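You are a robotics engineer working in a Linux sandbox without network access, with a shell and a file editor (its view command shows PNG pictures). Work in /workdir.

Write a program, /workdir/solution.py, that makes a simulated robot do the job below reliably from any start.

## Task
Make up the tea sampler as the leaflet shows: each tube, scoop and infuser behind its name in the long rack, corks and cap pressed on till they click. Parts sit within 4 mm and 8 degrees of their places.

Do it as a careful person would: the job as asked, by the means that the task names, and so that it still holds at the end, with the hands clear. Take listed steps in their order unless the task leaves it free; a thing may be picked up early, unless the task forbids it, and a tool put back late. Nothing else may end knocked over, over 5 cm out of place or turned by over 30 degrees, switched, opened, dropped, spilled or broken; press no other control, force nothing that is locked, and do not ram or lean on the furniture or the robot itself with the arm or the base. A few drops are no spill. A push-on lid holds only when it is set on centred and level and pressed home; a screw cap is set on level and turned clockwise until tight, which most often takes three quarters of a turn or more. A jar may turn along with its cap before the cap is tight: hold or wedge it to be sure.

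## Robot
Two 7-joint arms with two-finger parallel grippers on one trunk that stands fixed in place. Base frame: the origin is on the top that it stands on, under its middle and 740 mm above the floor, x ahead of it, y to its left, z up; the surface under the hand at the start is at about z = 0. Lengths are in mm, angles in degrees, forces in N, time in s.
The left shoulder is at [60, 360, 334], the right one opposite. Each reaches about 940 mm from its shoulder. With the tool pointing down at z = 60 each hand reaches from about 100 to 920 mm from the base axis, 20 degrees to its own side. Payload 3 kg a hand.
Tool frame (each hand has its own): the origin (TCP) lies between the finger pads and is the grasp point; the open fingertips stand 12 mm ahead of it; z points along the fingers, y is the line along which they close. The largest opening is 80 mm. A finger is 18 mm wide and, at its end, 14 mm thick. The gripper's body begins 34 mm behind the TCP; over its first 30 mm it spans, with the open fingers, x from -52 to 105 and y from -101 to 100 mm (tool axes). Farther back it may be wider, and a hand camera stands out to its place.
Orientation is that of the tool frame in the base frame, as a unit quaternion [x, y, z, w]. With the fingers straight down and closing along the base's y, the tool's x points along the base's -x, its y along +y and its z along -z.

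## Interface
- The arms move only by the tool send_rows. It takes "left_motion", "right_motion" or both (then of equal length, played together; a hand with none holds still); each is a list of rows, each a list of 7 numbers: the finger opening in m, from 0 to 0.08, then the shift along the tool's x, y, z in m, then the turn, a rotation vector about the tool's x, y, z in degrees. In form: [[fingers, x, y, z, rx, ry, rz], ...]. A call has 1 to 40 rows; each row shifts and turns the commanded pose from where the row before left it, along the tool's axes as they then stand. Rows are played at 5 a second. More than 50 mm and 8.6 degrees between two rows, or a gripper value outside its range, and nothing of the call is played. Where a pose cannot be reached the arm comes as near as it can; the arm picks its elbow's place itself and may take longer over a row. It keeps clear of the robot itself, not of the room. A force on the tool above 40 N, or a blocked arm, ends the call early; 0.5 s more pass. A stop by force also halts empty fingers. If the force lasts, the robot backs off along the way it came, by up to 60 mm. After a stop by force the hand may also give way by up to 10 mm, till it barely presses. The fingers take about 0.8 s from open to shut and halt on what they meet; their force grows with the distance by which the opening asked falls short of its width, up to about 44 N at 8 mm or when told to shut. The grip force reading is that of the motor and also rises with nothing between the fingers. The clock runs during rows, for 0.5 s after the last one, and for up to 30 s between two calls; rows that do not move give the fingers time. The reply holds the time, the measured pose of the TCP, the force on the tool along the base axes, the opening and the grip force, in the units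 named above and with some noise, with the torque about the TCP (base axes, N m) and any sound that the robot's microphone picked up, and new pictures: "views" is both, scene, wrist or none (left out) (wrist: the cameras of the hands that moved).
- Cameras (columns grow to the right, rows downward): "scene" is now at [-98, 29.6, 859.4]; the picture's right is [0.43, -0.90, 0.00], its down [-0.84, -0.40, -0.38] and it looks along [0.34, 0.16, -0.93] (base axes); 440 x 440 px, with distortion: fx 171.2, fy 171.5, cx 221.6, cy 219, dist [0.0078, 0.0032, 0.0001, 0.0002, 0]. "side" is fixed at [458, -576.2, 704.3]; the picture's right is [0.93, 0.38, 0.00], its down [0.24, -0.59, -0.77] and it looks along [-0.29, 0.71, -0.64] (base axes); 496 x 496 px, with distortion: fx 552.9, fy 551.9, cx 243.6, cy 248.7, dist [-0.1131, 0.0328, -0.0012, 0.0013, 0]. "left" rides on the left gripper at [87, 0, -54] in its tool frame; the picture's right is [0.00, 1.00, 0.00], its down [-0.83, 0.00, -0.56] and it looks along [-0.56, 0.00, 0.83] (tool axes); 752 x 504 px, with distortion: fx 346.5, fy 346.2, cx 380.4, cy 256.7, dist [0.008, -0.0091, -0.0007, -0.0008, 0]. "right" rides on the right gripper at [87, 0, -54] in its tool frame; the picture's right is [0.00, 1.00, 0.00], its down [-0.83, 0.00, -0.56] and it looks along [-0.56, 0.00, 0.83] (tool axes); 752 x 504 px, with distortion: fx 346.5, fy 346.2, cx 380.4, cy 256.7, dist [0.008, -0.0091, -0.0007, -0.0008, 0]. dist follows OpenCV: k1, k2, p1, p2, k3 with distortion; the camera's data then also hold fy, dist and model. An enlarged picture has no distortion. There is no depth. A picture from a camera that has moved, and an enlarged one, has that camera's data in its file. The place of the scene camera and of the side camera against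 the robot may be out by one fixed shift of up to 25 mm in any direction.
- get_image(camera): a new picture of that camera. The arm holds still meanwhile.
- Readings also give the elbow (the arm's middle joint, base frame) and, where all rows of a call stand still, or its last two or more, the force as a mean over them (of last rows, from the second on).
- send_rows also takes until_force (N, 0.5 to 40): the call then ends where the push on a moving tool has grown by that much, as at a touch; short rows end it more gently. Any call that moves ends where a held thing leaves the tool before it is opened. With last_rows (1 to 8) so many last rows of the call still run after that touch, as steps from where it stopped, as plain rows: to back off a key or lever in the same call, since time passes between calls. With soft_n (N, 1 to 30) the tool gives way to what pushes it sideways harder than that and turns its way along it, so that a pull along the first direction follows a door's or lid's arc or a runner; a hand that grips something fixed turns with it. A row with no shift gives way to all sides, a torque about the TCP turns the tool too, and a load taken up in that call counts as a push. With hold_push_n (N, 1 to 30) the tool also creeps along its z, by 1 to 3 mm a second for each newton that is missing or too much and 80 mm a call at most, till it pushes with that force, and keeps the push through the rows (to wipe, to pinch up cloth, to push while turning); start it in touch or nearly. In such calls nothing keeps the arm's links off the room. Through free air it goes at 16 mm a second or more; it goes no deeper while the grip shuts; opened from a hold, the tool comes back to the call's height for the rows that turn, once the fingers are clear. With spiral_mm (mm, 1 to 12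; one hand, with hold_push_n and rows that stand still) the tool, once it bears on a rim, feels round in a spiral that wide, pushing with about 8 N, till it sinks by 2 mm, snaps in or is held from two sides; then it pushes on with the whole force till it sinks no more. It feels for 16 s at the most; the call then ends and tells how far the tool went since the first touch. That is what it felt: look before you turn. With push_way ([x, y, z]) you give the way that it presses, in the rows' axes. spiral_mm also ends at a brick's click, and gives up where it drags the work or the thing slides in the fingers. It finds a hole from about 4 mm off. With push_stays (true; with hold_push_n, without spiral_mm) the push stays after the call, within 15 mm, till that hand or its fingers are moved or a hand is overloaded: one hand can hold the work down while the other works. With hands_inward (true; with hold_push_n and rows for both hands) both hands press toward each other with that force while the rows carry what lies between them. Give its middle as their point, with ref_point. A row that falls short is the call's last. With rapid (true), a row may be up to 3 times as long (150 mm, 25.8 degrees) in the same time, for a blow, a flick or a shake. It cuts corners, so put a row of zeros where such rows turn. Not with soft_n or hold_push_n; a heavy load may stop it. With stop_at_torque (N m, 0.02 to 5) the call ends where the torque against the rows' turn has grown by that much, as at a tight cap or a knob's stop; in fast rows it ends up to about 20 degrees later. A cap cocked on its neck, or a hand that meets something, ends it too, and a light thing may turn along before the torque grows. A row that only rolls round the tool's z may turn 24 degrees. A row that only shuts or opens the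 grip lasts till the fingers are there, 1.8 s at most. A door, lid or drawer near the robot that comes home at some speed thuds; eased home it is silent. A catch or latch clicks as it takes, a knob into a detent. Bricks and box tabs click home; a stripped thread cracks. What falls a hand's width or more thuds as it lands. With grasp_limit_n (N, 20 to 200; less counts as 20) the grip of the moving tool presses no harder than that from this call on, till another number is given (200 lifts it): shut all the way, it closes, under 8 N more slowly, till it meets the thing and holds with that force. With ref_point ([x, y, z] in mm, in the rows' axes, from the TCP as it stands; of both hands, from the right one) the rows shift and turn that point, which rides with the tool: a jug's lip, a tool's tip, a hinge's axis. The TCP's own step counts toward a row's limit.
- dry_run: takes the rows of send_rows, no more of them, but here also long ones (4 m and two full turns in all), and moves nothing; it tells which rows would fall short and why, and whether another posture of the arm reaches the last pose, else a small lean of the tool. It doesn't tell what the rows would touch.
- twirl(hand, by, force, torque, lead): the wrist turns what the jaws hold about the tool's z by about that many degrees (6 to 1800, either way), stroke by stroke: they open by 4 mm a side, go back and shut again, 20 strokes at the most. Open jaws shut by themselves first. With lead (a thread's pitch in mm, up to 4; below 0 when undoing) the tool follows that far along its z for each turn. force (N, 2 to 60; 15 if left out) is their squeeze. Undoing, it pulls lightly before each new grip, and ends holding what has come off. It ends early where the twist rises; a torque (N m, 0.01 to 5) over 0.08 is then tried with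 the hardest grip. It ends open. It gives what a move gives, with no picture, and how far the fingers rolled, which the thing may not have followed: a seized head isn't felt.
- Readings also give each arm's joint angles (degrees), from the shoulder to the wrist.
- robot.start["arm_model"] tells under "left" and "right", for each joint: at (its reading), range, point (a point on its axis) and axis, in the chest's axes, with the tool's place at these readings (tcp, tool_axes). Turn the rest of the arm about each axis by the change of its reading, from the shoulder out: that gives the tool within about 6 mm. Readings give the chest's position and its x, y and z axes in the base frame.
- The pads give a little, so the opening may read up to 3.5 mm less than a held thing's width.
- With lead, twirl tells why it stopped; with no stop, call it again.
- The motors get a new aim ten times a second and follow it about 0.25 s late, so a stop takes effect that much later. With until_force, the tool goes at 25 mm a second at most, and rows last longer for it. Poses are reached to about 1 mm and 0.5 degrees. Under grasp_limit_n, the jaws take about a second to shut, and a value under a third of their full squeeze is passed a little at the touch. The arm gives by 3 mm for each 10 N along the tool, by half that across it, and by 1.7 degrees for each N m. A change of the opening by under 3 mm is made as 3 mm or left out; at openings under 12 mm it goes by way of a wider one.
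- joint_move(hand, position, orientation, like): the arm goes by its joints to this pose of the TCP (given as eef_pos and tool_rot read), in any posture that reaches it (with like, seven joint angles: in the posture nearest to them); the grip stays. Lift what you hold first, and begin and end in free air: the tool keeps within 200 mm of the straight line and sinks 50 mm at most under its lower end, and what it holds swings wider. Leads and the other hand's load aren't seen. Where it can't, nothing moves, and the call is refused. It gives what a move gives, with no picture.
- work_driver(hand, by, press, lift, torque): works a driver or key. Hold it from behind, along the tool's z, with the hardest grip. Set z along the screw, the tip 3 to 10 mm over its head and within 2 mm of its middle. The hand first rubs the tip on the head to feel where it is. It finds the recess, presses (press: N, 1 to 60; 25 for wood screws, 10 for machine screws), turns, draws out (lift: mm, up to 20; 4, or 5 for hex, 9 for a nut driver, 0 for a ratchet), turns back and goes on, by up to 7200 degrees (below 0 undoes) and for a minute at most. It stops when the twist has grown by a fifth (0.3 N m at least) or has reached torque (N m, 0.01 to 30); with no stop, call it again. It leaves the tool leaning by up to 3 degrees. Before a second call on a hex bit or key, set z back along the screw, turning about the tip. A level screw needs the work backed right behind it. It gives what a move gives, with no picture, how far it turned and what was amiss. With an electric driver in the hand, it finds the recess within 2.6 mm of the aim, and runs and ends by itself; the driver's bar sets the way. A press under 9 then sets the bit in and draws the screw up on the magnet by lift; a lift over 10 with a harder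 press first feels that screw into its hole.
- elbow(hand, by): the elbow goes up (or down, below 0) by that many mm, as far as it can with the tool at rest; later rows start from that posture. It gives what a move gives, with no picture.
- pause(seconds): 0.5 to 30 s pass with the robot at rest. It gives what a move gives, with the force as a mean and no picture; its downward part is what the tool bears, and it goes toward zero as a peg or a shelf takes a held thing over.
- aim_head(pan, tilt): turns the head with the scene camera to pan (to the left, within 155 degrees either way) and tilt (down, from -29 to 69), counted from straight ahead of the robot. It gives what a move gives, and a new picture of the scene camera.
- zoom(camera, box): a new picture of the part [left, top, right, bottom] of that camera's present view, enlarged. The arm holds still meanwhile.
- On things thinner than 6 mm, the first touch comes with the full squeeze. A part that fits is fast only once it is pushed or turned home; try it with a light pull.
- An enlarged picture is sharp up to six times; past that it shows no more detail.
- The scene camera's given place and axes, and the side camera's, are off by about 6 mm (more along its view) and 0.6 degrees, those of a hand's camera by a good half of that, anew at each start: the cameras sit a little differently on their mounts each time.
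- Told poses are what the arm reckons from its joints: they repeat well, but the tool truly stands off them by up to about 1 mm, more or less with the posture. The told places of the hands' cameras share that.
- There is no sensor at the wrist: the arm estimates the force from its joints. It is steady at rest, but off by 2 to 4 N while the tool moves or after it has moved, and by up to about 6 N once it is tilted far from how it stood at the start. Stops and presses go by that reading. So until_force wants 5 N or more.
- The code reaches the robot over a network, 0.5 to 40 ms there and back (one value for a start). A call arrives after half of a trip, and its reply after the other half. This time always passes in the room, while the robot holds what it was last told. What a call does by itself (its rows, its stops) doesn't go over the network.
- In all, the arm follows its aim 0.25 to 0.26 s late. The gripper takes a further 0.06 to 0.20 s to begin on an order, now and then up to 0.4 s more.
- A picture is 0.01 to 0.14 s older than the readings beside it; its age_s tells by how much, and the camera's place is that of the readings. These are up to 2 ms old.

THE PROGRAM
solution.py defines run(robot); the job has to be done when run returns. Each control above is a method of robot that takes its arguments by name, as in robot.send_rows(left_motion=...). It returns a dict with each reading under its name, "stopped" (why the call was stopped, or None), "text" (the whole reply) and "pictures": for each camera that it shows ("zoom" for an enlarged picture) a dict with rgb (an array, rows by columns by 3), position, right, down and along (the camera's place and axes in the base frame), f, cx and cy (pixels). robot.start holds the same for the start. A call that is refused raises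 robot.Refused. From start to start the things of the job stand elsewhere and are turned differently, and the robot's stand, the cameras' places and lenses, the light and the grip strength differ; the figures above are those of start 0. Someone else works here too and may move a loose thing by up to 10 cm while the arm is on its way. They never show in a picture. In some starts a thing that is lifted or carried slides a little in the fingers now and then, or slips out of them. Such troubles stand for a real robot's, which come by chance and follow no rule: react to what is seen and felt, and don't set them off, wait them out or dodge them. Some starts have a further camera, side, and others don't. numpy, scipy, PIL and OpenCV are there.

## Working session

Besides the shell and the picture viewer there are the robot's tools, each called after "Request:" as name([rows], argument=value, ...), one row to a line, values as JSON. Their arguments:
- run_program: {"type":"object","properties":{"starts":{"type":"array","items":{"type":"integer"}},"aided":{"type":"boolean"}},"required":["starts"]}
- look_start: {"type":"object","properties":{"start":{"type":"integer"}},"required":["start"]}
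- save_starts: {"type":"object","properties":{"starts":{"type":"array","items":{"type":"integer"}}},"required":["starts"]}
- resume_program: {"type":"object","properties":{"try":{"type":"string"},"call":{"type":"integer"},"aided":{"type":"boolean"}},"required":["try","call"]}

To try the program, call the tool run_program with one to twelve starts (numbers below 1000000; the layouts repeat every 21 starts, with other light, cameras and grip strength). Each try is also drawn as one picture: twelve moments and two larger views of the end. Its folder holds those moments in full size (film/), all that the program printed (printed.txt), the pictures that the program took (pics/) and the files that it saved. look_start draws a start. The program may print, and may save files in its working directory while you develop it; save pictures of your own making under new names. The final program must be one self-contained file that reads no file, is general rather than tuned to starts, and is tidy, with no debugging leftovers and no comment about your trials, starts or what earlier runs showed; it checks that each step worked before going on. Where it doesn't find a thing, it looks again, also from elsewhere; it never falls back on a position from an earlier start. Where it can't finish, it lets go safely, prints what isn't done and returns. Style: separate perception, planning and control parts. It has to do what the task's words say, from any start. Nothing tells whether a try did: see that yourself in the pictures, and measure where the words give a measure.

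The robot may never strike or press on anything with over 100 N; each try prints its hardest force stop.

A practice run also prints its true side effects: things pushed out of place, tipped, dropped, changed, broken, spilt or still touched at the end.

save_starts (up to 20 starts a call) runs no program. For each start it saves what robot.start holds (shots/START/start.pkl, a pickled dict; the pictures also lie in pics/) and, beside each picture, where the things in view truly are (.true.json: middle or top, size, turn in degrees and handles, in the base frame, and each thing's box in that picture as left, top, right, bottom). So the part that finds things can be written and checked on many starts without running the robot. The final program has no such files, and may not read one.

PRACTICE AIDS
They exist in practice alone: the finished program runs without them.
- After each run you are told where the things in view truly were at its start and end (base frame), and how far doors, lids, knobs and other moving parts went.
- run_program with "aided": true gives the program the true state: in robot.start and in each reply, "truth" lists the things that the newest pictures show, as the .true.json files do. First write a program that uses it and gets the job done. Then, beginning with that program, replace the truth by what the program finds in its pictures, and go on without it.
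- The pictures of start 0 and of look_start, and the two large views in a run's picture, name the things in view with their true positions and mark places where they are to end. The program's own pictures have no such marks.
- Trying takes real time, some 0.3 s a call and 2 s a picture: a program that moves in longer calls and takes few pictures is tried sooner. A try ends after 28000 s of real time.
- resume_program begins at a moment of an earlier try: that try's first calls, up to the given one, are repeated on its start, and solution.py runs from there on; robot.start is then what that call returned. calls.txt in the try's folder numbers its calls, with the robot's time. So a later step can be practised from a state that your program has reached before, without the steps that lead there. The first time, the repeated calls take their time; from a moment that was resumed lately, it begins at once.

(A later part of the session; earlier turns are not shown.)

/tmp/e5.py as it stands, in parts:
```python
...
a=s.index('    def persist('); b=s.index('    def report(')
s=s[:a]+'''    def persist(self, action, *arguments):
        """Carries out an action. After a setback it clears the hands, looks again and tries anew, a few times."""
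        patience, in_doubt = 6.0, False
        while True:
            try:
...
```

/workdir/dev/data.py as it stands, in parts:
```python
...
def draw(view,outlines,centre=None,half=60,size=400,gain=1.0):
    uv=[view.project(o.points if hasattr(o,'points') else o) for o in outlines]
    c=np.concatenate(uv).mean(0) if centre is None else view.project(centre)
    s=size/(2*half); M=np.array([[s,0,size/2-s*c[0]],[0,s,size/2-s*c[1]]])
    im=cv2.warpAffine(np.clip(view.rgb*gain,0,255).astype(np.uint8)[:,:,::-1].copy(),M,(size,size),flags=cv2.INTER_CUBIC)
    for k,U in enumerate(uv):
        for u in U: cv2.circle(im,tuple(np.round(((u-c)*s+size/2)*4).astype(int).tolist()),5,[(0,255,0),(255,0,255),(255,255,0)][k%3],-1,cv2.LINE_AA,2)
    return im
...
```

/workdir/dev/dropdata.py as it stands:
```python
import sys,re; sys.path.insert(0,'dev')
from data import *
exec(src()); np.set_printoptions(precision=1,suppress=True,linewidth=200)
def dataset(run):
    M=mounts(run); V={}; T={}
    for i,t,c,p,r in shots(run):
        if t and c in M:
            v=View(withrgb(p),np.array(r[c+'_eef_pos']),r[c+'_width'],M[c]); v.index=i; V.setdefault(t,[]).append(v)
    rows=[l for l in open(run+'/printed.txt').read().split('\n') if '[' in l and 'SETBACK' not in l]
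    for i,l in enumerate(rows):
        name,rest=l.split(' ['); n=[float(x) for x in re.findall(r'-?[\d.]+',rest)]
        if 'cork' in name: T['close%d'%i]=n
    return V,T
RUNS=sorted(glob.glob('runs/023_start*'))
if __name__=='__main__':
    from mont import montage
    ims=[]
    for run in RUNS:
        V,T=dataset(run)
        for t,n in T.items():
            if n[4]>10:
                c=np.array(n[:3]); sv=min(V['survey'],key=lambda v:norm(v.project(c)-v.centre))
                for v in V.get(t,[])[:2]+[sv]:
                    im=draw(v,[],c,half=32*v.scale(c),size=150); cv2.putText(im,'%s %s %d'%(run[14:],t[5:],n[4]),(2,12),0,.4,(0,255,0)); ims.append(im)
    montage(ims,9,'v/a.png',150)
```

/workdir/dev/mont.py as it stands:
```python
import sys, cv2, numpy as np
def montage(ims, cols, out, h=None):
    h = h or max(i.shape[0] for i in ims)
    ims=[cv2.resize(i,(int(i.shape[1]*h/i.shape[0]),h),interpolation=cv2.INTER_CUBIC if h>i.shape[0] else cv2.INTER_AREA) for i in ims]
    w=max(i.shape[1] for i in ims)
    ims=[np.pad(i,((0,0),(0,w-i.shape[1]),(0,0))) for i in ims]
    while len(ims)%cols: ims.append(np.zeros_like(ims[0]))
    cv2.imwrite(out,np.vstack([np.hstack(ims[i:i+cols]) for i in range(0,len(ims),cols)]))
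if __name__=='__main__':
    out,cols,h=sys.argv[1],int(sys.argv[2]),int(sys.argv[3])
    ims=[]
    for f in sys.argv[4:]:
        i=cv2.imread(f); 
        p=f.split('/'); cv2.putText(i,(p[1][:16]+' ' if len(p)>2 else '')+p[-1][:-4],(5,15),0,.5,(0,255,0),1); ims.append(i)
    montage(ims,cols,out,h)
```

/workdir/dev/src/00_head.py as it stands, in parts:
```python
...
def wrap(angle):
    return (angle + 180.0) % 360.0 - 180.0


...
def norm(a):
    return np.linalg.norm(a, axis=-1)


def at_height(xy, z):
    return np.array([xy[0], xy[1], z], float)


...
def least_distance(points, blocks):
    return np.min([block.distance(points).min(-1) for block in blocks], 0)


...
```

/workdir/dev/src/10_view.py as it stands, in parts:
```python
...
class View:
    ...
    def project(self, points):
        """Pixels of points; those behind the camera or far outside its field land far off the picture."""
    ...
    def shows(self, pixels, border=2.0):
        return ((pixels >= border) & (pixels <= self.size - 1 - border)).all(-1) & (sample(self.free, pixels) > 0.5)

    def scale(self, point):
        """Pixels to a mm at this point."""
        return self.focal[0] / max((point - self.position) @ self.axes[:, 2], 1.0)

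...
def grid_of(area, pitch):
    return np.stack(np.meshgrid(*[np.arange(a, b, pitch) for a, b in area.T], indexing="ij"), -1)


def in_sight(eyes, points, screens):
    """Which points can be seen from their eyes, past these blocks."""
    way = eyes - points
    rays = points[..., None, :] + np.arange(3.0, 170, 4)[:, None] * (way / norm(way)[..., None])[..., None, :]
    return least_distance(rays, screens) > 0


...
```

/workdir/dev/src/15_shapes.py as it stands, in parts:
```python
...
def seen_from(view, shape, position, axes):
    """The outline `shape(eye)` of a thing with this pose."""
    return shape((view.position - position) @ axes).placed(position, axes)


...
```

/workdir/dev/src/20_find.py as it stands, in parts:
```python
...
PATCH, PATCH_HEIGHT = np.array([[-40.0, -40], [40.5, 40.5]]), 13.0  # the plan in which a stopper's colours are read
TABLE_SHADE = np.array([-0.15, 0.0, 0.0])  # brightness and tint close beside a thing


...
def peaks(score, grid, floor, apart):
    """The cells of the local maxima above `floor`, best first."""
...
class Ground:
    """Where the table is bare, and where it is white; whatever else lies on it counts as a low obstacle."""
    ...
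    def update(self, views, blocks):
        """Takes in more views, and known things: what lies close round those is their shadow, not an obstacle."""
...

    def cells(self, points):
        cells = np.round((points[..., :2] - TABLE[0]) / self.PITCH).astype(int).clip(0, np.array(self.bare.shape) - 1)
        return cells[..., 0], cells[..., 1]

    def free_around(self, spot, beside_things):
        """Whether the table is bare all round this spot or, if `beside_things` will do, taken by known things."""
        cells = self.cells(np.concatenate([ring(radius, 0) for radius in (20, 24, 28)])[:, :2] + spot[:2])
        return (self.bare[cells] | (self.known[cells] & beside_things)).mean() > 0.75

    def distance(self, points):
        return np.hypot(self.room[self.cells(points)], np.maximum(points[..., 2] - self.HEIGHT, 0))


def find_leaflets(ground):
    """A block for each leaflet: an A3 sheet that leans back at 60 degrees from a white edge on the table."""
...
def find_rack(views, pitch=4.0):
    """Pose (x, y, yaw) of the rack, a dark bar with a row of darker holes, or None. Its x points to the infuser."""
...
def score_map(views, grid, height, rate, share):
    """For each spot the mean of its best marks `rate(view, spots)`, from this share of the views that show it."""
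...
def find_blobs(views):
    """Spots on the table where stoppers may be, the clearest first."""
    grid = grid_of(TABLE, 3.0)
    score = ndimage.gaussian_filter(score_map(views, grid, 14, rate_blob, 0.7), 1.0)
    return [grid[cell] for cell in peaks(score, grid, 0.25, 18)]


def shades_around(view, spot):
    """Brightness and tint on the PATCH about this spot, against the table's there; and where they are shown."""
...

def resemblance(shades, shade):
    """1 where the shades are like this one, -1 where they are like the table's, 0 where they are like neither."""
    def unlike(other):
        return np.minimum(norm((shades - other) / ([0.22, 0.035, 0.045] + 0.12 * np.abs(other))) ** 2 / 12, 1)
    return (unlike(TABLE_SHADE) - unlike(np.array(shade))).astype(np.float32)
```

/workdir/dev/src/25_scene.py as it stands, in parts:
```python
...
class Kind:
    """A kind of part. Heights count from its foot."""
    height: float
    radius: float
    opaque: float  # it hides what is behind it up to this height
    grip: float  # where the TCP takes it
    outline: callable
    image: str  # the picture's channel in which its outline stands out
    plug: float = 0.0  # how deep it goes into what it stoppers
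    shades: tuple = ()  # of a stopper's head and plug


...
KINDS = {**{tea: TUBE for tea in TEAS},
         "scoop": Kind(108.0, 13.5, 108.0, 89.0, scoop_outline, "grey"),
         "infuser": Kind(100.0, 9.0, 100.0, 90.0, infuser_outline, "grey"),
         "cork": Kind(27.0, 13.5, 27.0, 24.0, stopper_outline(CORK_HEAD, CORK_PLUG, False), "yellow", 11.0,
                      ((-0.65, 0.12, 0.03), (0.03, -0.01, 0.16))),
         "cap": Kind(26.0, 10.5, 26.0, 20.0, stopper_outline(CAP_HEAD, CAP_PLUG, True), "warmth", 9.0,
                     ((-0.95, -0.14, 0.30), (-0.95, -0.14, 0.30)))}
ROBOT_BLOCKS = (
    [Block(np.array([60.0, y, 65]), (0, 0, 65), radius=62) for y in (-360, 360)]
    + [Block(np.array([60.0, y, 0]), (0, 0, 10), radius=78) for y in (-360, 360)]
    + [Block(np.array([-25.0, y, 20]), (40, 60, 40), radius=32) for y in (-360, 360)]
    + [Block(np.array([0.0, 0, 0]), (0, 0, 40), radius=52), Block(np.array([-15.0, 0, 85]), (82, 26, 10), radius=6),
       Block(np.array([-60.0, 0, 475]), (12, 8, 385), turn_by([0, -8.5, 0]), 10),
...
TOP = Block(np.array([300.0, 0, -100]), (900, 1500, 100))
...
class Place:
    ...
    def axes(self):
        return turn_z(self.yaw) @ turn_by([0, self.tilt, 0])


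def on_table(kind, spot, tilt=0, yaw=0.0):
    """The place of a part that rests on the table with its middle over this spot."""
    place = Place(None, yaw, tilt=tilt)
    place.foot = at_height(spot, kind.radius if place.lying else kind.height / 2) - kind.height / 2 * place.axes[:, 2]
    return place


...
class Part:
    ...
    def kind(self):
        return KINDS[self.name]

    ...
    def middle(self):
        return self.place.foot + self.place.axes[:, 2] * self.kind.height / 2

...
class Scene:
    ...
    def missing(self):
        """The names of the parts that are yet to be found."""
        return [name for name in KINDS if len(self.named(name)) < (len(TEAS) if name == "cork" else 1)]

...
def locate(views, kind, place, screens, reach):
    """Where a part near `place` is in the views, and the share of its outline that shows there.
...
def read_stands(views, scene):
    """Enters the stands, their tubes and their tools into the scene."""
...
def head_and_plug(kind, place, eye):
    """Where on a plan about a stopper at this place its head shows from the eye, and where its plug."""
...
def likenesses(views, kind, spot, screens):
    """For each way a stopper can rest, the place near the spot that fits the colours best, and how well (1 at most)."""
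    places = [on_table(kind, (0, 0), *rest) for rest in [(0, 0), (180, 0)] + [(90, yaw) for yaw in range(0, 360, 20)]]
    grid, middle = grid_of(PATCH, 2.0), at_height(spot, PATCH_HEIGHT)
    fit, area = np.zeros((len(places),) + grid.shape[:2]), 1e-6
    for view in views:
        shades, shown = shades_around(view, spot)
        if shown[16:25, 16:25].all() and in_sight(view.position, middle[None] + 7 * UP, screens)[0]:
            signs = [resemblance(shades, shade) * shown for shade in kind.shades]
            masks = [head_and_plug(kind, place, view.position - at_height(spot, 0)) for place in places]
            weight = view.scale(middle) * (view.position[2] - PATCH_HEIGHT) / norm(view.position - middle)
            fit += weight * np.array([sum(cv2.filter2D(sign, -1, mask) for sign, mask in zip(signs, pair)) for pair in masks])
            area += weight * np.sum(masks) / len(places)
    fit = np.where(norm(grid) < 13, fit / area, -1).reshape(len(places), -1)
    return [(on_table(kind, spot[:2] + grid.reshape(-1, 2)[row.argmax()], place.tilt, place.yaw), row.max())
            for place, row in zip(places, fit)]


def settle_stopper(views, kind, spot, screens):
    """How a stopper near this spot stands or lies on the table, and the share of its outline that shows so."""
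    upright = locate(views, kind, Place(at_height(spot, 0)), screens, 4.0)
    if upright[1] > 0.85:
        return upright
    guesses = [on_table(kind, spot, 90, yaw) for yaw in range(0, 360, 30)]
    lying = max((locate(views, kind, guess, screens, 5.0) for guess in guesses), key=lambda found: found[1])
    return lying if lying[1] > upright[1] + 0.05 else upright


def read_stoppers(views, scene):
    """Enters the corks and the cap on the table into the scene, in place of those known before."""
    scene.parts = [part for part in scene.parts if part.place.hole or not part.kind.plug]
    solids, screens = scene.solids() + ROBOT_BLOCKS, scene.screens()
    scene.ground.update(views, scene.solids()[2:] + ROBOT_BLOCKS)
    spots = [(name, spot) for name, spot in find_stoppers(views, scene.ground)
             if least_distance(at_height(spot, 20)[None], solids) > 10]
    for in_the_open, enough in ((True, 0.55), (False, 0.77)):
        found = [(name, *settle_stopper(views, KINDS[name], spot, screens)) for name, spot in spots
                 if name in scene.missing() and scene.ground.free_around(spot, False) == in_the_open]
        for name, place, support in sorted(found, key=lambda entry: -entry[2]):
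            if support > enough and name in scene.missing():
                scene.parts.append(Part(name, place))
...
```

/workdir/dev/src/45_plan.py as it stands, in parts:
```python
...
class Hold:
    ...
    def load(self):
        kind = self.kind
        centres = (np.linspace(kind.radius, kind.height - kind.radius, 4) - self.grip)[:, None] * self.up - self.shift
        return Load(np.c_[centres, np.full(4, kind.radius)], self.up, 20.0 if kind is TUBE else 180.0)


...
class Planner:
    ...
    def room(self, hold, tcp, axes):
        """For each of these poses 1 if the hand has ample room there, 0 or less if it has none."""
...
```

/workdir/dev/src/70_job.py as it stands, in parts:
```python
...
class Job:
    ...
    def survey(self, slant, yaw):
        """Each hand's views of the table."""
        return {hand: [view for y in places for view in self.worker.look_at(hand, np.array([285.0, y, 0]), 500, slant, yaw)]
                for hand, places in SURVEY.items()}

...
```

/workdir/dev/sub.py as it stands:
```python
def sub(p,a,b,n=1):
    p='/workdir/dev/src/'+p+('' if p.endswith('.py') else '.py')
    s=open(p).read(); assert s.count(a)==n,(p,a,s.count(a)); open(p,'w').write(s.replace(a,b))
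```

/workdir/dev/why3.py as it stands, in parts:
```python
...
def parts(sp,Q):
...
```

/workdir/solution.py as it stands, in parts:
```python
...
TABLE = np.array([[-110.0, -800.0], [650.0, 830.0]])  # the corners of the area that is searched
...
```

```bash
cd /workdir && export OMP_NUM_THREADS=1 && cat > dev/an48.py <<'E'
import sys,time; sys.path.insert(0,'dev')
from dropdata import *
from mont import montage
ims=[]; D={}
for run in RUNS:
    V,T=dataset(run); vs=V['survey']; sc=Scene(); sc.rack=find_rack(vs); sc.ground=Ground(vs); sc.leaflets=find_leaflets(sc.ground); read_stands(vs,sc)
    sc.ground.update(vs, sc.solids()[2:] + ROBOT_BLOCKS); D[run]=sc
    solids,screens=sc.solids()+ROBOT_BLOCKS,sc.screens()
    grid = grid_of(TABLE, 3.0); score = ndimage.gaussian_filter(score_map(vs, grid, 14, rate_blob, 0.7), 1.0)
    B=[(grid[c],score[c]) for c in peaks(score,grid,.25,18) if least_distance(at_height(grid[c],20)[None],solids)>10 and sc.ground.free_around(grid[c],True)]
    print(run[9:],[int(100*s) for _,s in B[:14]],len(B))
    for i,(spot,s) in enumerate(B[:9]):
        tr=[n for n in T.values() if norm(spot-n[:2])<20]
        Ls={name:likenesses(vs,KINDS[name],spot,screens) for name in ('cork','cap')}
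        name=max(Ls,key=lambda n:max(e[1] for e in Ls[n])); L=Ls[name]; K=KINDS[name]
        ly=sorted(L[2:],key=lambda e:-e[1]); b=[L[0],L[1],ly[0],next(e for e in ly if abs(wrap(e[0].yaw-ly[0][0].yaw))>110)]
        R=[locate(vs,K,e[0],screens,4.) for e in b]; tot=[e[1]+r[1] for e,r in zip(b,R)]; k=int(np.argmax(tot))
        if name=='cap' or k or sorted(tot)[-2]>tot[k]-.3 or (tr and tr[0][4]):
            print('  ',len(ims),spot.astype(int),name,[int(100*e[1]) for e in b],[int(100*r[1]) for r in R],k,int(tr[0][4]) if tr else '')
            c=at_height(spot,13); v=max([v for v in vs if v.shows(v.project(c),15)],key=lambda v:v.scale(c)); p=R[k][0]
            im=draw(v,[seen_from(v,K.outline,p.foot,p.axes).points[::2]],c,half=32*v.scale(c),size=140); cv2.putText(im,'%d:%d'%(len(ims),k),(2,12),0,.45,(0,255,0)); ims.append(im)
montage(ims,10,'v/a.png',140); pickle.dump(D,open('dev/drop_sc.pkl','wb'))
E
timeout 570 python3 dev/an48.py
```

```text
start1 [78, 78, 74, 72, 70, 69, 68, 67, 41, 39, 39, 38, 36, 35] 27
   0 [133 238] cork [31, 25, 54, 21] [55, 50, 76, 41] 2 90
   1 [  76 -233] cap [46, 49, 48, 47] [38, 52, 76, 56] 2 
   2 [397 -80] cork [-13, 37, 2, 0] [58, 63, 51, 58] 1 
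   3 [427 421] cork [-57, -48, -50, -55] [28, 22, 36, 28] 2 
start10 [79, 77, 77, 76, 73, 73, 68, 65, 54, 45, 44, 39, 35, 35] 30
   4 [139 -74] cork [29, 26, 53, 19] [40, 41, 81, 43] 2 90
   5 [ 532 -275] cork [-1, 46, 12, 7] [64, 82, 56, 44] 1 180
   6 [ 148 -248] cap [49, 40, 30, 30] [95, 61, 48, 50] 0 
   7 [ 79 -77] cork [22, 23, 37, 20] [64, 51, 91, 65] 2 90
   8 [  34 -122] cork [20, 25, 34, 30] [57, 49, 93, 61] 2 
start11 [80, 77, 77, 76, 71, 60, 55, 50, 50, 43, 40, 36, 34, 34] 25
   9 [376 556] cork [28, 14, 62, 22] [56, 51, 80, 64] 2 90
   10 [439   1] cork [-10, 39, 6, 0] [67, 78, 59, 57] 1 180
   11 [451 526] cork [27, 17, 64, 25] [44, 45, 80, 44] 2 90
   12 [451 412] cork [30, 4, 52, 31] [44, 50, 66, 50] 2 74
   13 [ 16 235] cork [7, 41, 30, 7] [59, 85, 30, 46] 1 
   14 [226 118] cap [52, 51, 63, 61] [54, 59, 78, 59] 2 
start14 [80, 79, 78, 75, 72, 72, 63, 62, 48, 44, 43, 41, 39, 37] 23
   15 [442 181] cork [-3, 49, 12, 8] [59, 86, 56, 55] 1 180
   16 [ 139 -185] cap [45, 50, 55, 50] [46, 50, 94, 61] 2 
   17 [  28 -176] cork [37, 20, 43, 24] [94, 44, 58, 39] 0 
   18 [373 334] cork [-25, -25, -22, -28] [18, 26, 24, 16] 2 
start2 [82, 79, 79, 79, 77, 76, 76, 74, 66, 45, 43, 36, 34, 31] 27
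   19 [163  70] cork [32, 31, 49, 28] [44, 44, 89, 43] 2 90
   20 [ 109 -239] cork [33, 36, 50, 29] [58, 50, 92, 49] 2 
   21 [ 130 -110] cap [35, 40, 30, 27] [50, 88, 54, 50] 1 
start3 [77, 77, 76, 76, 75, 69, 66, 60, 41, 41, 37, 34, 33, 33] 28
   22 [397 202] cork [27, 23, 51, 20] [47, 55, 79, 51] 2 90
   23 [223 490] cap [80, 81, 94, 93] [38, 48, 42, 42] 2 
start5 [79, 78, 77, 76, 74, 73, 73, 72, 63, 44, 40, 36, 36, 30] 22
   24 [376  67] cork [21, 18, 57, 16] [45, 43, 82, 50] 2 90
   25 [412 283] cork [40, 32, 62, 26] [47, 55, 81, 54] 2 90
   26 [385 244] cork [29, 14, 63, 22] [53, 55, 81, 50] 2 
   27 [  94 -155] cap [45, 51, 58, 52] [29, 56, 85, 55] 2 
start9 [80, 76, 74, 74, 73, 71, 70, 63, 58, 45, 37, 35, 31, 31] 18
   28 [394 220] cork [34, 29, 58, 23] [39, 62, 84, 75] 2 90
   29 [454 -38] cork [27, 18, 50, 24] [40, 38, 71, 50] 2 
   30 [430  58] cork [-1, 48, 13, 7] [59, 75, 47, 46] 1 
   31 [439 448] cork [29, 11, 56, 21] [62, 61, 72, 56] 2 90
   32 [196 -20] cap [49, 55, 50, 49] [49, 68, 85, 65] 2 
   33 [361 373] cork [-6, 38, 8, 2] [55, 72, 73, 55] 1 
   34 [46 79] cork [41, 25, 46, 22] [86, 53, 52, 48] 0 0
```

View /workdir/v/a.png

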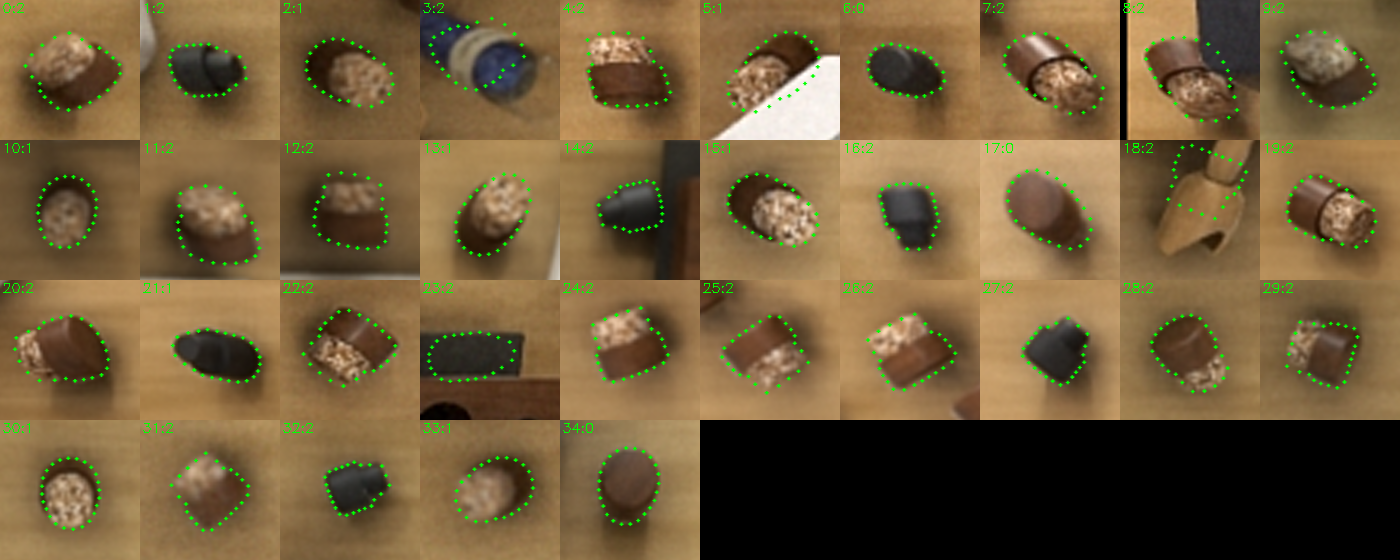

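```bash
cd /workdir && export OMP_NUM_THREADS=1 && python3 - <<'E'
import sys; sys.path.insert(0,'dev')
from sub import sub
sub('20_find','''    """Spots on the table where stoppers may be, the clearest first."""''','''    """Spots on the table where stoppers may be, each with its mark, the clearest first."""''')
sub('20_find','''    return [grid[cell] for cell in peaks(score, grid, 0.25, 18)]''','''    return [(grid[cell], score[cell]) for cell in peaks(score, grid, 0.28, 18)]''')
s=open('dev/src/20_find.py').read()
a=s.index('    def free_around('); b=s.index('    def distance(self, points):')
s=s[:a]+s[b:]
s=s.replace('''    def cells(self, points):
        cells = np.round((points[..., :2] - TABLE[0]) / self.PITCH).astype(int).clip(0, np.array(self.bare.shape) - 1)
        return cells[..., 0], cells[..., 1]

    def distance(self, points):
        return np.hypot(self.room[self.cells(points)], np.maximum(points[..., 2] - self.HEIGHT, 0))''','''    def distance(self, points):
        cells = np.round((points[..., :2] - TABLE[0]) / self.PITCH).astype(int).clip(0, np.array(self.bare.shape) - 1)
        return np.hypot(self.room[cells[..., 0], cells[..., 1]], np.maximum(points[..., 2] - self.HEIGHT, 0))''')
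open('dev/src/20_find.py','w').write(s)
s=open('dev/src/25_scene.py').read()
a=s.index('def settle_stopper(')
s=s[:a]+'''def settle_stopper(views, kind, spot, screens):
    """How a stopper near this spot rests on the table, and the share of its outline that shows so; 0 if there is none."""
    guesses = likenesses(views, kind, spot, screens)
    enough = max(max(likeness for _, likeness in guesses) - 0.25, 0.2)
    found = [(*locate(views, kind, place, screens, 4.0), likeness) for place, likeness in guesses if likeness > enough]
    place, support, _ = max(found, key=lambda entry: entry[1] + entry[2], default=(guesses[0][0], 0.0, 0.0))
    return on_table(kind, place.foot + kind.height / 2 * place.axes[:, 2], place.tilt, place.yaw), support


def read_stoppers(views, scene):
    """Enters the corks and the cap on the table into the scene, in place of those known before."""
    scene.parts = [part for part in scene.parts if part.place.hole or not part.kind.plug]
    for spot, mark in find_blobs(views):
        names = [name for name in ("cork", "cap") if name in scene.missing()]
        if names and least_distance(at_height(spot, 8)[None], scene.solids()[1:] + ROBOT_BLOCKS) > 5:
            name, place, support = max(((name, *settle_stopper(views, KINDS[name], spot, scene.screens())) for name in names),
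                                       key=lambda entry: entry[2])
            note("stopper", name, spot.round(), place.tilt, round(mark, 2), round(support, 2))
            if support > max(1.15 - mark, 0.5):
                scene.parts.append(Part(name, place))
    scene.ground.update(views, scene.solids()[2:] + ROBOT_BLOCKS)
'''
open('dev/src/25_scene.py','w').write(s)
E
cat > dev/an49.py <<'E'
import sys,time; sys.path.insert(0,'dev')
from dropdata import *
N=[]
def note(*a): N.append(a)
def show(tag,sc,T):
    st=[p for p in sc.parts if p.kind.plug]; acc=[a[4]+a[5] for a in N if a[5]>max(1.15-a[4],.5)]; rej=[a[4]+a[5] for a in N if a[5]<=max(1.15-a[4],.5)]
    err=[]
    for n in T:
        p=min(st,key=lambda p:norm(p.middle[:2]-n[:2])); e=norm(p.middle[:2]-n[:2])
        err.append('%.0f%s'%(e,'' if abs(p.place.tilt-n[4])<30 else '!'))
    print(tag,len(st),'tilts',[p.place.tilt for p in st if p.place.tilt],'acc',np.round(sorted(acc)[:2],2).tolist(),'rej',np.round(sorted(rej)[-2:],2).tolist(),len(rej),'err',*err,'t',round(time.time()-t0),flush=True); N.clear()
if sys.argv[1]=='drop':
    D=pickle.load(open('dev/drop_sc.pkl','rb'))
    for run in RUNS:
        V,T=dataset(run); sc=D[run]
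        for vs in (V['survey'],V['survey']+V['survey2']):
            t0=time.time(); read_stoppers(vs,sc); show(run[9:],sc,[np.array(n) for n in T.values() if n[2]>0])
else:
    for n in range(21,42):
        V,T,pose=survey(globals(),n); old=pickle.load(open('dev/sc%d.pkl'%n,'rb')); t0=time.time()
        sc=Scene(); sc.rack=old.rack; sc.ground=Ground(V); sc.leaflets=find_leaflets(sc.ground); read_stands(V,sc); t0=time.time(); read_stoppers(V,sc)
        show(n,sc,[np.r_[e['centre'],0,e.get('tilt',0)] for e in T if 'cork' in e['name']]); pickle.dump(sc,open('dev/sd%d.pkl'%n,'wb'))
E
timeout 570 python3 dev/an49.py drop > /tmp/o1 2>&1 & timeout 570 python3 dev/an49.py all > /tmp/o2 2>&1; wait; cat /tmp/o1 /tmp/o2
```

```text
Traceback (most recent call last):
  File "/workdir/dev/an49.py", line 17, in <module>
    t0=time.time(); read_stoppers(vs,sc); show(run[9:],sc,[np.array(n) for n in T.values() if n[2]>0])
                    ~~~~~~~~~~~~~^^^^^^^
  File "<string>", line 914, in read_stoppers
NameError: name 'note' is not defined. Did you mean: 'None'?
Traceback (most recent call last):
  File "/workdir/dev/an49.py", line 21, in <module>
    sc=Scene(); sc.rack=old.rack; sc.ground=Ground(V); sc.leaflets=find_leaflets(sc.ground); read_stands(V,sc); t0=time.time(); read_stoppers(V,sc)
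                                                                                                                                ~~~~~~~~~~~~~^^^^^^
  File "<string>", line 914, in read_stoppers
NameError: name 'note' is not defined. Did you mean: 'None'?
```

```bash
cd /workdir && export OMP_NUM_THREADS=1 && sed -i 's/^def note(\*a): N.append(a)/import dropdata; dropdata.note=lambda *a: N.append(a)/' dev/an49.py && (timeout 570 python3 dev/an49.py drop > /tmp/o1 2>&1 & timeout 570 python3 dev/an49.py all > /tmp/o2 2>&1; wait; cat /tmp/o1 /tmp/o2)
```

```text
start1 8 tilts [90, 90, 180] acc [1.32, 1.47] rej [0.93, 1.14] 13 err 1 242 1 0 1 t 20
start1 9 tilts [90, 180, 90] acc [1.29, 1.38] rej [] 0 err 1 1 1 0 1 t 29
start10 9 tilts [90, 180, 90, 90] acc [1.48, 1.56] rej [] 0 err 1 1 1 1 2 t 14
start10 9 tilts [90, 180, 90, 90] acc [1.46, 1.54] rej [] 0 err 1 1 1 1 2 t 27
start11 9 tilts [90, 180, 90, 90, 180, 90] acc [1.21, 1.28] rej [] 0 err 1 1 2 1 2 t 12
start11 9 tilts [90, 180, 90, 90, 90, 180] acc [1.28, 1.3] rej [] 0 err 1 1 2 1 1 t 24
start14 9 tilts [180, 90] acc [1.41, 1.54] rej [0.48] 1 err 1 0 0 0 1 t 13
start14 9 tilts [180, 90] acc [1.47, 1.52] rej [] 0 err 1 0 0 0 1 t 26
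start2 9 tilts [90, 90, 180] acc [1.56, 1.66] rej [] 0 err 0 0 1 1 1 t 14
start2 9 tilts [90, 90, 180] acc [1.56, 1.66] rej [] 0 err 0 0 1 1 1 t 32
start3 8 tilts [90] acc [1.54, 1.54] rej [0.6, 0.68] 15 err 0 1 3 1 1 t 26
start3 9 tilts [90] acc [1.3, 1.52] rej [0.42, 0.45] 3 err 1 1 2 1 1 t 36
start5 9 tilts [90, 90, 90, 90] acc [1.49, 1.55] rej [] 0 err 0 0 0 1 0 t 14
start5 9 tilts [90, 90, 90, 90] acc [1.46, 1.47] rej [] 0 err 0 0 0 1 0 t 30
start9 9 tilts [90, 90, 180, 90, 90, 180] acc [1.36, 1.45] rej [] 0 err 0 1 0 1 1 t 13
start9 9 tilts [90, 90, 180, 90, 90, 180] acc [1.39, 1.46] rej [] 0 err 0 1 0 0 1 t 26
21 9 tilts [] acc [1.55, 1.55] rej [] 0 err 1 1 0 0 1 t 17
22 9 tilts [] acc [1.67, 1.69] rej [] 0 err 0 1 0 1 0 t 15
23 9 tilts [] acc [1.64, 1.65] rej [] 0 err 0 1 1 1 1 t 14
24 9 tilts [] acc [1.64, 1.7] rej [] 0 err 1 1 1 1 1 t 16
25 9 tilts [90] acc [1.64, 1.73] rej [] 0 err 1 1 1 1 0 t 18
26 9 tilts [] acc [1.53, 1.59] rej [] 0 err 1 1 0 1 1 t 18
27 9 tilts [] acc [1.54, 1.63] rej [] 0 err 0 0 1 1 1 t 15
28 9 tilts [90] acc [1.58, 1.65] rej [] 0 err 0 0 1 0 0 t 11
29 9 tilts [] acc [1.58, 1.63] rej [] 0 err 0 1 0 1 1 t 15
30 9 tilts [] acc [1.51, 1.51] rej [] 0 err 0 0 1 0 1 t 15
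31 9 tilts [] acc [1.55, 1.62] rej [] 0 err 0 1 1 1 1 t 15
32 9 tilts [90] acc [1.2, 1.55] rej [0.82, 1.12] 10 err 0 1 1 1 1 t 18
33 9 tilts [] acc [1.42, 1.46] rej [] 0 err 1 1 1 0 1 t 17
34 9 tilts [] acc [1.48, 1.51] rej [] 0 err 0 0 0 2 0 t 16
35 9 tilts [] acc [1.35, 1.37] rej [] 0 err 1 0 1 1 0 t 16
36 9 tilts [90] acc [1.69, 1.71] rej [] 0 err 1 1 0 0 0 t 16
37 9 tilts [90] acc [1.39, 1.53] rej [] 0 err 1 1 0 1 1 t 18
38 9 tilts [] acc [1.44, 1.52] rej [] 0 err 0 0 1 1 1 t 17
39 9 tilts [] acc [1.59, 1.61] rej [] 0 err 1 0 1 1 0 t 19
40 9 tilts [] acc [1.53, 1.59] rej [] 0 err 0 0 0 0 1 t 17
41 9 tilts [] acc [1.32, 1.6] rej [0.39, 0.92] 2 err 1 1 1 1 1 t 18
```

```bash
cd /workdir && export OMP_NUM_THREADS=1 && cat > dev/an50.py <<'E'
import sys,time; sys.path.insert(0,'dev')
from dropdata import *
from mont import montage
N=[]; ims=[]
import dropdata; dropdata.note=lambda *a: N.append(a)
def show(tag,sc,V):
    for a in N:
        if .9<a[4]+a[5]<1.33:
            print(len(ims)//2,tag,*a[1:]); c=at_height(a[2],13); vs=sorted([v for v in V if v.shows(v.project(c),5)],key=lambda v:-v.scale(c))
            for v in (vs*2)[:2]: ims.append(draw(v,[c[None]],c,half=60*v.scale(c),size=180))
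    N.clear()
D=pickle.load(open('dev/drop_sc.pkl','rb'))
for run in RUNS[:1]:
    V,T=dataset(run); sc=D[run]; read_stoppers(V['survey'],sc); show(run,sc,V['survey'])
for n in (32,41):
    V,T,pose=survey(globals(),n); sc=pickle.load(open('dev/sd%d.pkl'%n,'rb')); read_stoppers(V,sc); show(n,sc,V)
    print([p.middle.round()[:2].tolist() for p in sc.parts if p.kind.plug]); old=pickle.load(open('dev/sc%d.pkl'%n,'rb')); print([p.place.foot.round()[:2].tolist() for p in old.parts if p.kind.plug])
montage(ims,8,'v/a.png',180)
E
python3 dev/an50.py
```

```text
0 runs/023_start1 cork [397. -80.] 180 0.69 0.63
1 runs/023_start1 cork [ 232. -458.] 90 0.42 0.51
2 runs/023_start1 cork [472. 394.] 0 0.39 0.75
3 32 cork [ 25. 196.] 90 0.58 0.54
4 32 cork [  64. -443.] 90 0.31 0.89
[[135.0, 240.0], [224.0, -95.0], [444.0, 491.0], [362.0, 300.0], [492.0, 10.0], [434.0, 401.0], [356.0, 532.0], [179.0, 44.0], [64.0, -436.0]]
[[135.0, 240.0], [224.0, -95.0], [362.0, 300.0], [492.0, 10.0], [356.0, 532.0], [25.0, 195.0], [179.0, 44.0], [434.0, 401.0], [444.0, 491.0]]
5 41 cork [ 229. -458.] 0 0.43 0.49
6 41 cork [ -11. -131.] 0 0.38 0.94
[[430.0, -115.0], [460.0, 140.0], [143.0, -14.0], [181.0, -145.0], [103.0, -109.0], [83.0, 48.0], [348.0, -30.0], [92.0, -22.0], [-18.0, -132.0]]
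[[103.0, -109.0], [181.0, -144.0], [143.0, -14.0], [430.0, -115.0], [92.0, -22.0], [460.0, 140.0], [348.0, -30.0], [83.0, 48.0], [-18.0, -132.0]]
```

View /workdir/v/a.png

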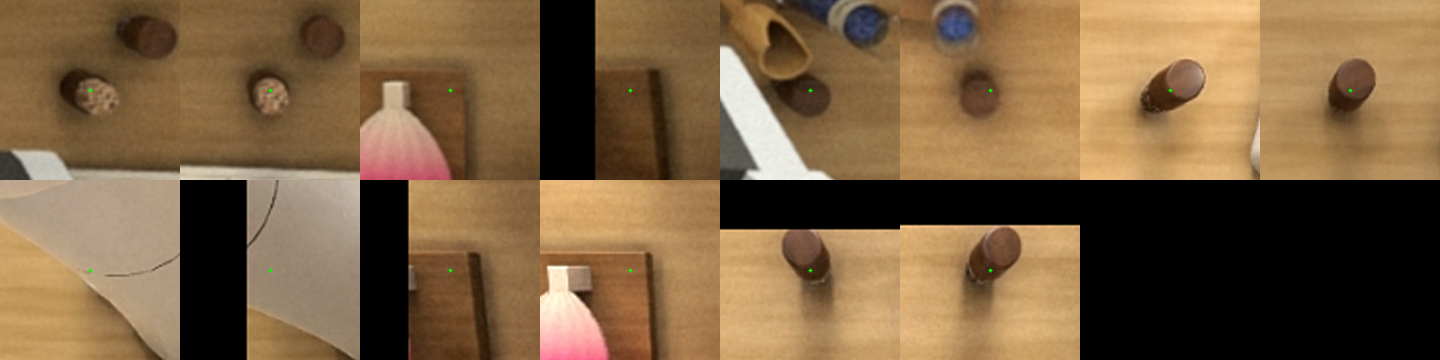

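```bash
cd /workdir && export OMP_NUM_THREADS=1 && cat > dev/an51.py <<'E'
import sys,time; sys.path.insert(0,'dev')
from dropdata import *
from mont import montage
V,T,pose=survey(globals(),32); sc=pickle.load(open('dev/sd32.pkl','rb')); K=KINDS['cork']; spot=np.array([25.,196]); ims=[]
for v in V:
    if v.shows(v.project(at_height(spot,13)),5):
        L=likenesses([v],K,spot,[TOP]); print(v.position.round(),in_sight(v.position,at_height(spot,20)[None],sc.screens()),[int(100*l) for _,l in L])
        sh,_=shades_around(v,spot); h,p=head_and_plug(K,on_table(K,(0,0)),v.position-at_height(spot,0))
        ims+=[draw(v,[at_height(spot,13)[None]],at_height(spot,13),half=45*v.scale(at_height(spot,13)),size=200)]+[cv2.resize(np.dstack([(127+127*x).astype(np.uint8)]*3),(200,200),interpolation=0) for x in (resemblance(sh,K.shades[0]),resemblance(sh,K.shades[1]),np.pad(h-p,5))]
        print(sh[19:22,19:22].mean((0,1))*100)
print([int(100*l) for _,l in likenesses(V,K,spot,sc.screens())], locate(V,K,on_table(K,spot),sc.screens(),4.)[1])
montage(ims,4,'v/a.png',200)
E
python3 dev/an51.py
```

```text
[246. 598. 500.] [ True] [0, 0, 0, 0, 0, 0, 2, 5, 6, 7, 7, 7, 6, 4, 2, 0, 0, 0, 0, 0]
[  9.7 -13.2  29. ]
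[247. 348. 500.] [ True] [21, 32, 35, 35, 34, 32, 31, 28, 20, 16, 11, 5, -1, 2, 7, 18, 23, 23, 30, 33]
[-58.2   9.8  16.2]
[246.  98. 500.] [ True] [28, 22, 36, 35, 32, 27, 23, 17, 11, 8, 5, 6, 8, 12, 16, 21, 26, 27, 28, 31]
[-62.6  11.   14.4]
[ 245. -177.  490.] [ True] [12, 29, 19, 17, 15, 13, 10, 6, 2, 2, 4, 5, 7, 9, 11, 14, 19, 23, 22, 20]
[-81.8  16.2   3.1]
[245.  43. 490.] [ True] [29, 15, 31, 30, 29, 26, 24, 20, 16, 15, 12, 11, 11, 15, 20, 27, 28, 29, 28, 30]
[-63.1  11.7  13.2]
[16, 12, 23, 22, 20, 18, 16, 13, 9, 7, 5, 4, 5, 7, 10, 15, 18, 19, 21, 22] 0.8209876543209876
```

View /workdir/v/a.png

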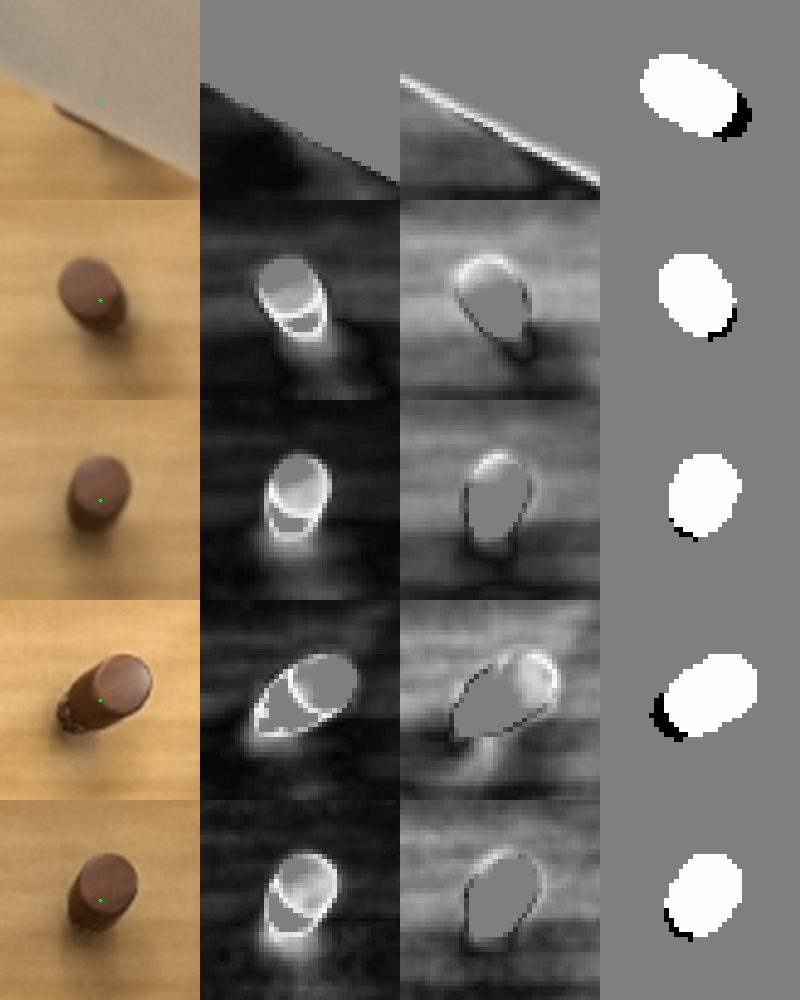

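```bash
cd /workdir && export OMP_NUM_THREADS=1 && python3 - <<'E'
import sys; sys.path.insert(0,'dev')
from sub import sub
sub('20_find','''TABLE_SHADE = np.array([-0.15, 0.0, 0.0])  # brightness and tint close beside a thing
''','''SHADES = {"table": ((-0.15, 0.0, 0.0), (0.24, 0.035, 0.045)), "stained wood": ((-0.72, 0.125, 0.06), (0.32, 0.045, 0.1)),
          "bare cork": ((-0.03, -0.01, 0.16), (0.24, 0.035, 0.06)),
          "rubber": ((-0.95, -0.14, 0.30), (0.33, 0.055, 0.09))}  # brightness and tint: their mean and spread
''')
s=open('dev/src/20_find.py').read()
a=s.index('def resemblance(')
s=s[:a]+'''def resemblance(shades, stuff):
    """1 where the shades are like those of this stuff, -1 where they are like the table's, 0 where they are like neither."""
    table, own = (np.minimum(norm((shades - mean) / spread) ** 2 / 12, 1) for mean, spread in (SHADES["table"], SHADES[stuff]))
    return (table - own).astype(np.float32)
'''
open('dev/src/20_find.py','w').write(s)
sub('25_scene','''    shades: tuple = ()  # of a stopper's head and plug''','''    stuffs: tuple = ()  # what a stopper's head and plug are made of''')
sub('25_scene','''((-0.65, 0.12, 0.03), (0.03, -0.01, 0.16))),''','''("stained wood", "bare cork")),''')
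sub('25_scene','''9.0,
                     ((-0.95, -0.14, 0.30), (-0.95, -0.14, 0.30)))}''','''9.0, ("rubber", "rubber"))}''')
sub('25_scene','''[resemblance(shades, shade) * shown for shade in kind.shades]''','''[resemblance(shades, stuff) * shown for stuff in kind.stuffs]''')
sub('25_scene','''    enough = max(max(likeness for _, likeness in guesses) - 0.25, 0.2)
    found = [(*locate(views, kind, place, screens, 4.0), likeness) for place, likeness in guesses if likeness > enough]
    place, support, _ = max(found, key=lambda entry: entry[1] + entry[2], default=(guesses[0][0], 0.0, 0.0))
''','''    best = max(likeness for _, likeness in guesses)
    if best < 0.2:
        return guesses[0][0], 0.0
    found = [(*locate(views, kind, place, screens, 4.0), likeness) for place, likeness in guesses if likeness > best - 0.18]
    place, support, _ = max(found, key=lambda entry: entry[1] + entry[2])
''')
sub('25_scene','''    for spot, mark in find_blobs(views):
        names = [name for name in ("cork", "cap") if name in scene.missing()]
        if names and least_distance(at_height(spot, 8)[None], scene.solids()[1:] + ROBOT_BLOCKS) > 5:
''','''
    def room(spot):
        return least_distance(at_height(spot, 8)[None], scene.solids()[1:] + ROBOT_BLOCKS)

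    for spot, mark in find_blobs(views):
        names = [name for name in ("cork", "cap") if name in scene.missing()]
        if names and room(spot) > 3:
''')
sub('25_scene','''            if support > max(1.15 - mark, 0.5):
''','''            if support > max(1.08 - mark, 0.55) and room(Part(name, place).middle) > 5:
''')
E
sed -i 's/max(1.15-a\[4\],.5)/max(1.08-a[4],.55)/g; s/for vs in (V\[.survey.\],V\[.survey.\]+V\[.survey2.\]):/for vs in (V["survey"],V["survey2"]):/' dev/an49.py && (timeout 570 python3 dev/an49.py drop > /tmp/o1 2>&1 & timeout 570 python3 dev/an49.py all > /tmp/o2 2>&1; wait; cat /tmp/o1; cut -d' ' -f1-10 /tmp/o2 | paste - - -)
```

```text
start1 9 tilts [90, 90, 180] acc [1.14, 1.32] rej [0.42, 0.85] 3 err 1 2 1 0 1 t 10
start1 9 tilts [180, 90, 90] acc [1.34, 1.38] rej [] 0 err 0 1 1 0 1 t 12
start10 9 tilts [90, 180, 90, 90] acc [1.48, 1.56] rej [] 0 err 1 1 1 1 1 t 9
start10 9 tilts [90, 180, 90, 90] acc [1.41, 1.52] rej [] 0 err 1 1 1 1 2 t 10
start11 9 tilts [90, 180, 90, 90, 180, 90] acc [1.21, 1.28] rej [] 0 err 1 1 2 1 2 t 8
start11 9 tilts [90, 90, 180, 90, 90, 90] acc [1.12, 1.25] rej [] 0 err 1 1 2 3 1 t 10
start14 9 tilts [180, 90] acc [1.41, 1.54] rej [0.48] 1 err 1 0 0 0 1 t 9
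start14 9 tilts [180, 90] acc [1.17, 1.46] rej [0.53] 1 err 1 1 0 1 1 t 11
start2 9 tilts [90, 90, 180] acc [1.56, 1.66] rej [] 0 err 0 0 1 1 1 t 9
start2 9 tilts [90, 90, 180] acc [1.5, 1.62] rej [] 0 err 0 0 1 1 2 t 12
start3 8 tilts [90] acc [1.25, 1.54] rej [0.6, 0.68] 15 err 0 1 2 1 1 t 22
start3 8 tilts [90] acc [1.31, 1.5] rej [0.46, 0.6] 13 err 1 1 3 1 1 t 16
start5 9 tilts [90, 90, 90, 90] acc [1.49, 1.55] rej [] 0 err 0 0 0 1 0 t 10
start5 9 tilts [90, 90, 90, 90] acc [1.39, 1.4] rej [] 0 err 0 0 0 1 0 t 12
start9 9 tilts [90, 90, 180, 90, 90, 180] acc [1.36, 1.45] rej [] 0 err 0 1 0 1 1 t 8
start9 9 tilts [90, 90, 90, 180, 90, 180] acc [1.42, 1.44] rej [] 0 err 1 1 1 0 1 t 10
21 9 tilts [] acc [1.55, 1.55] rej [] 0	22 9 tilts [] acc [1.67, 1.69] rej [] 0	23 9 tilts [] acc [1.64, 1.65] rej [] 0
24 9 tilts [] acc [1.64, 1.7] rej [] 0	25 9 tilts [90] acc [1.64, 1.73] rej [] 0	26 9 tilts [] acc [1.53, 1.59] rej [] 0
27 9 tilts [] acc [1.54, 1.63] rej [] 0	28 9 tilts [90] acc [1.58, 1.65] rej [] 0	29 9 tilts [] acc [1.58, 1.63] rej [] 0
30 9 tilts [] acc [1.51, 1.51] rej [] 0	31 9 tilts [] acc [1.55, 1.62] rej [] 0	32 9 tilts [] acc [1.4, 1.55] rej [] 0
33 9 tilts [] acc [1.42, 1.46] rej [] 0	34 9 tilts [] acc [1.48, 1.51] rej [] 0	35 9 tilts [] acc [1.35, 1.37] rej [] 0
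36 9 tilts [90] acc [1.69, 1.71] rej [] 0	37 9 tilts [90] acc [1.39, 1.53] rej [] 0	38 9 tilts [] acc [1.44, 1.52] rej [] 0
39 9 tilts [] acc [1.59, 1.61] rej [] 0	40 9 tilts [] acc [1.53, 1.59] rej [] 0	41 9 tilts [] acc [1.32, 1.6] rej [0.4, 0.92]
```

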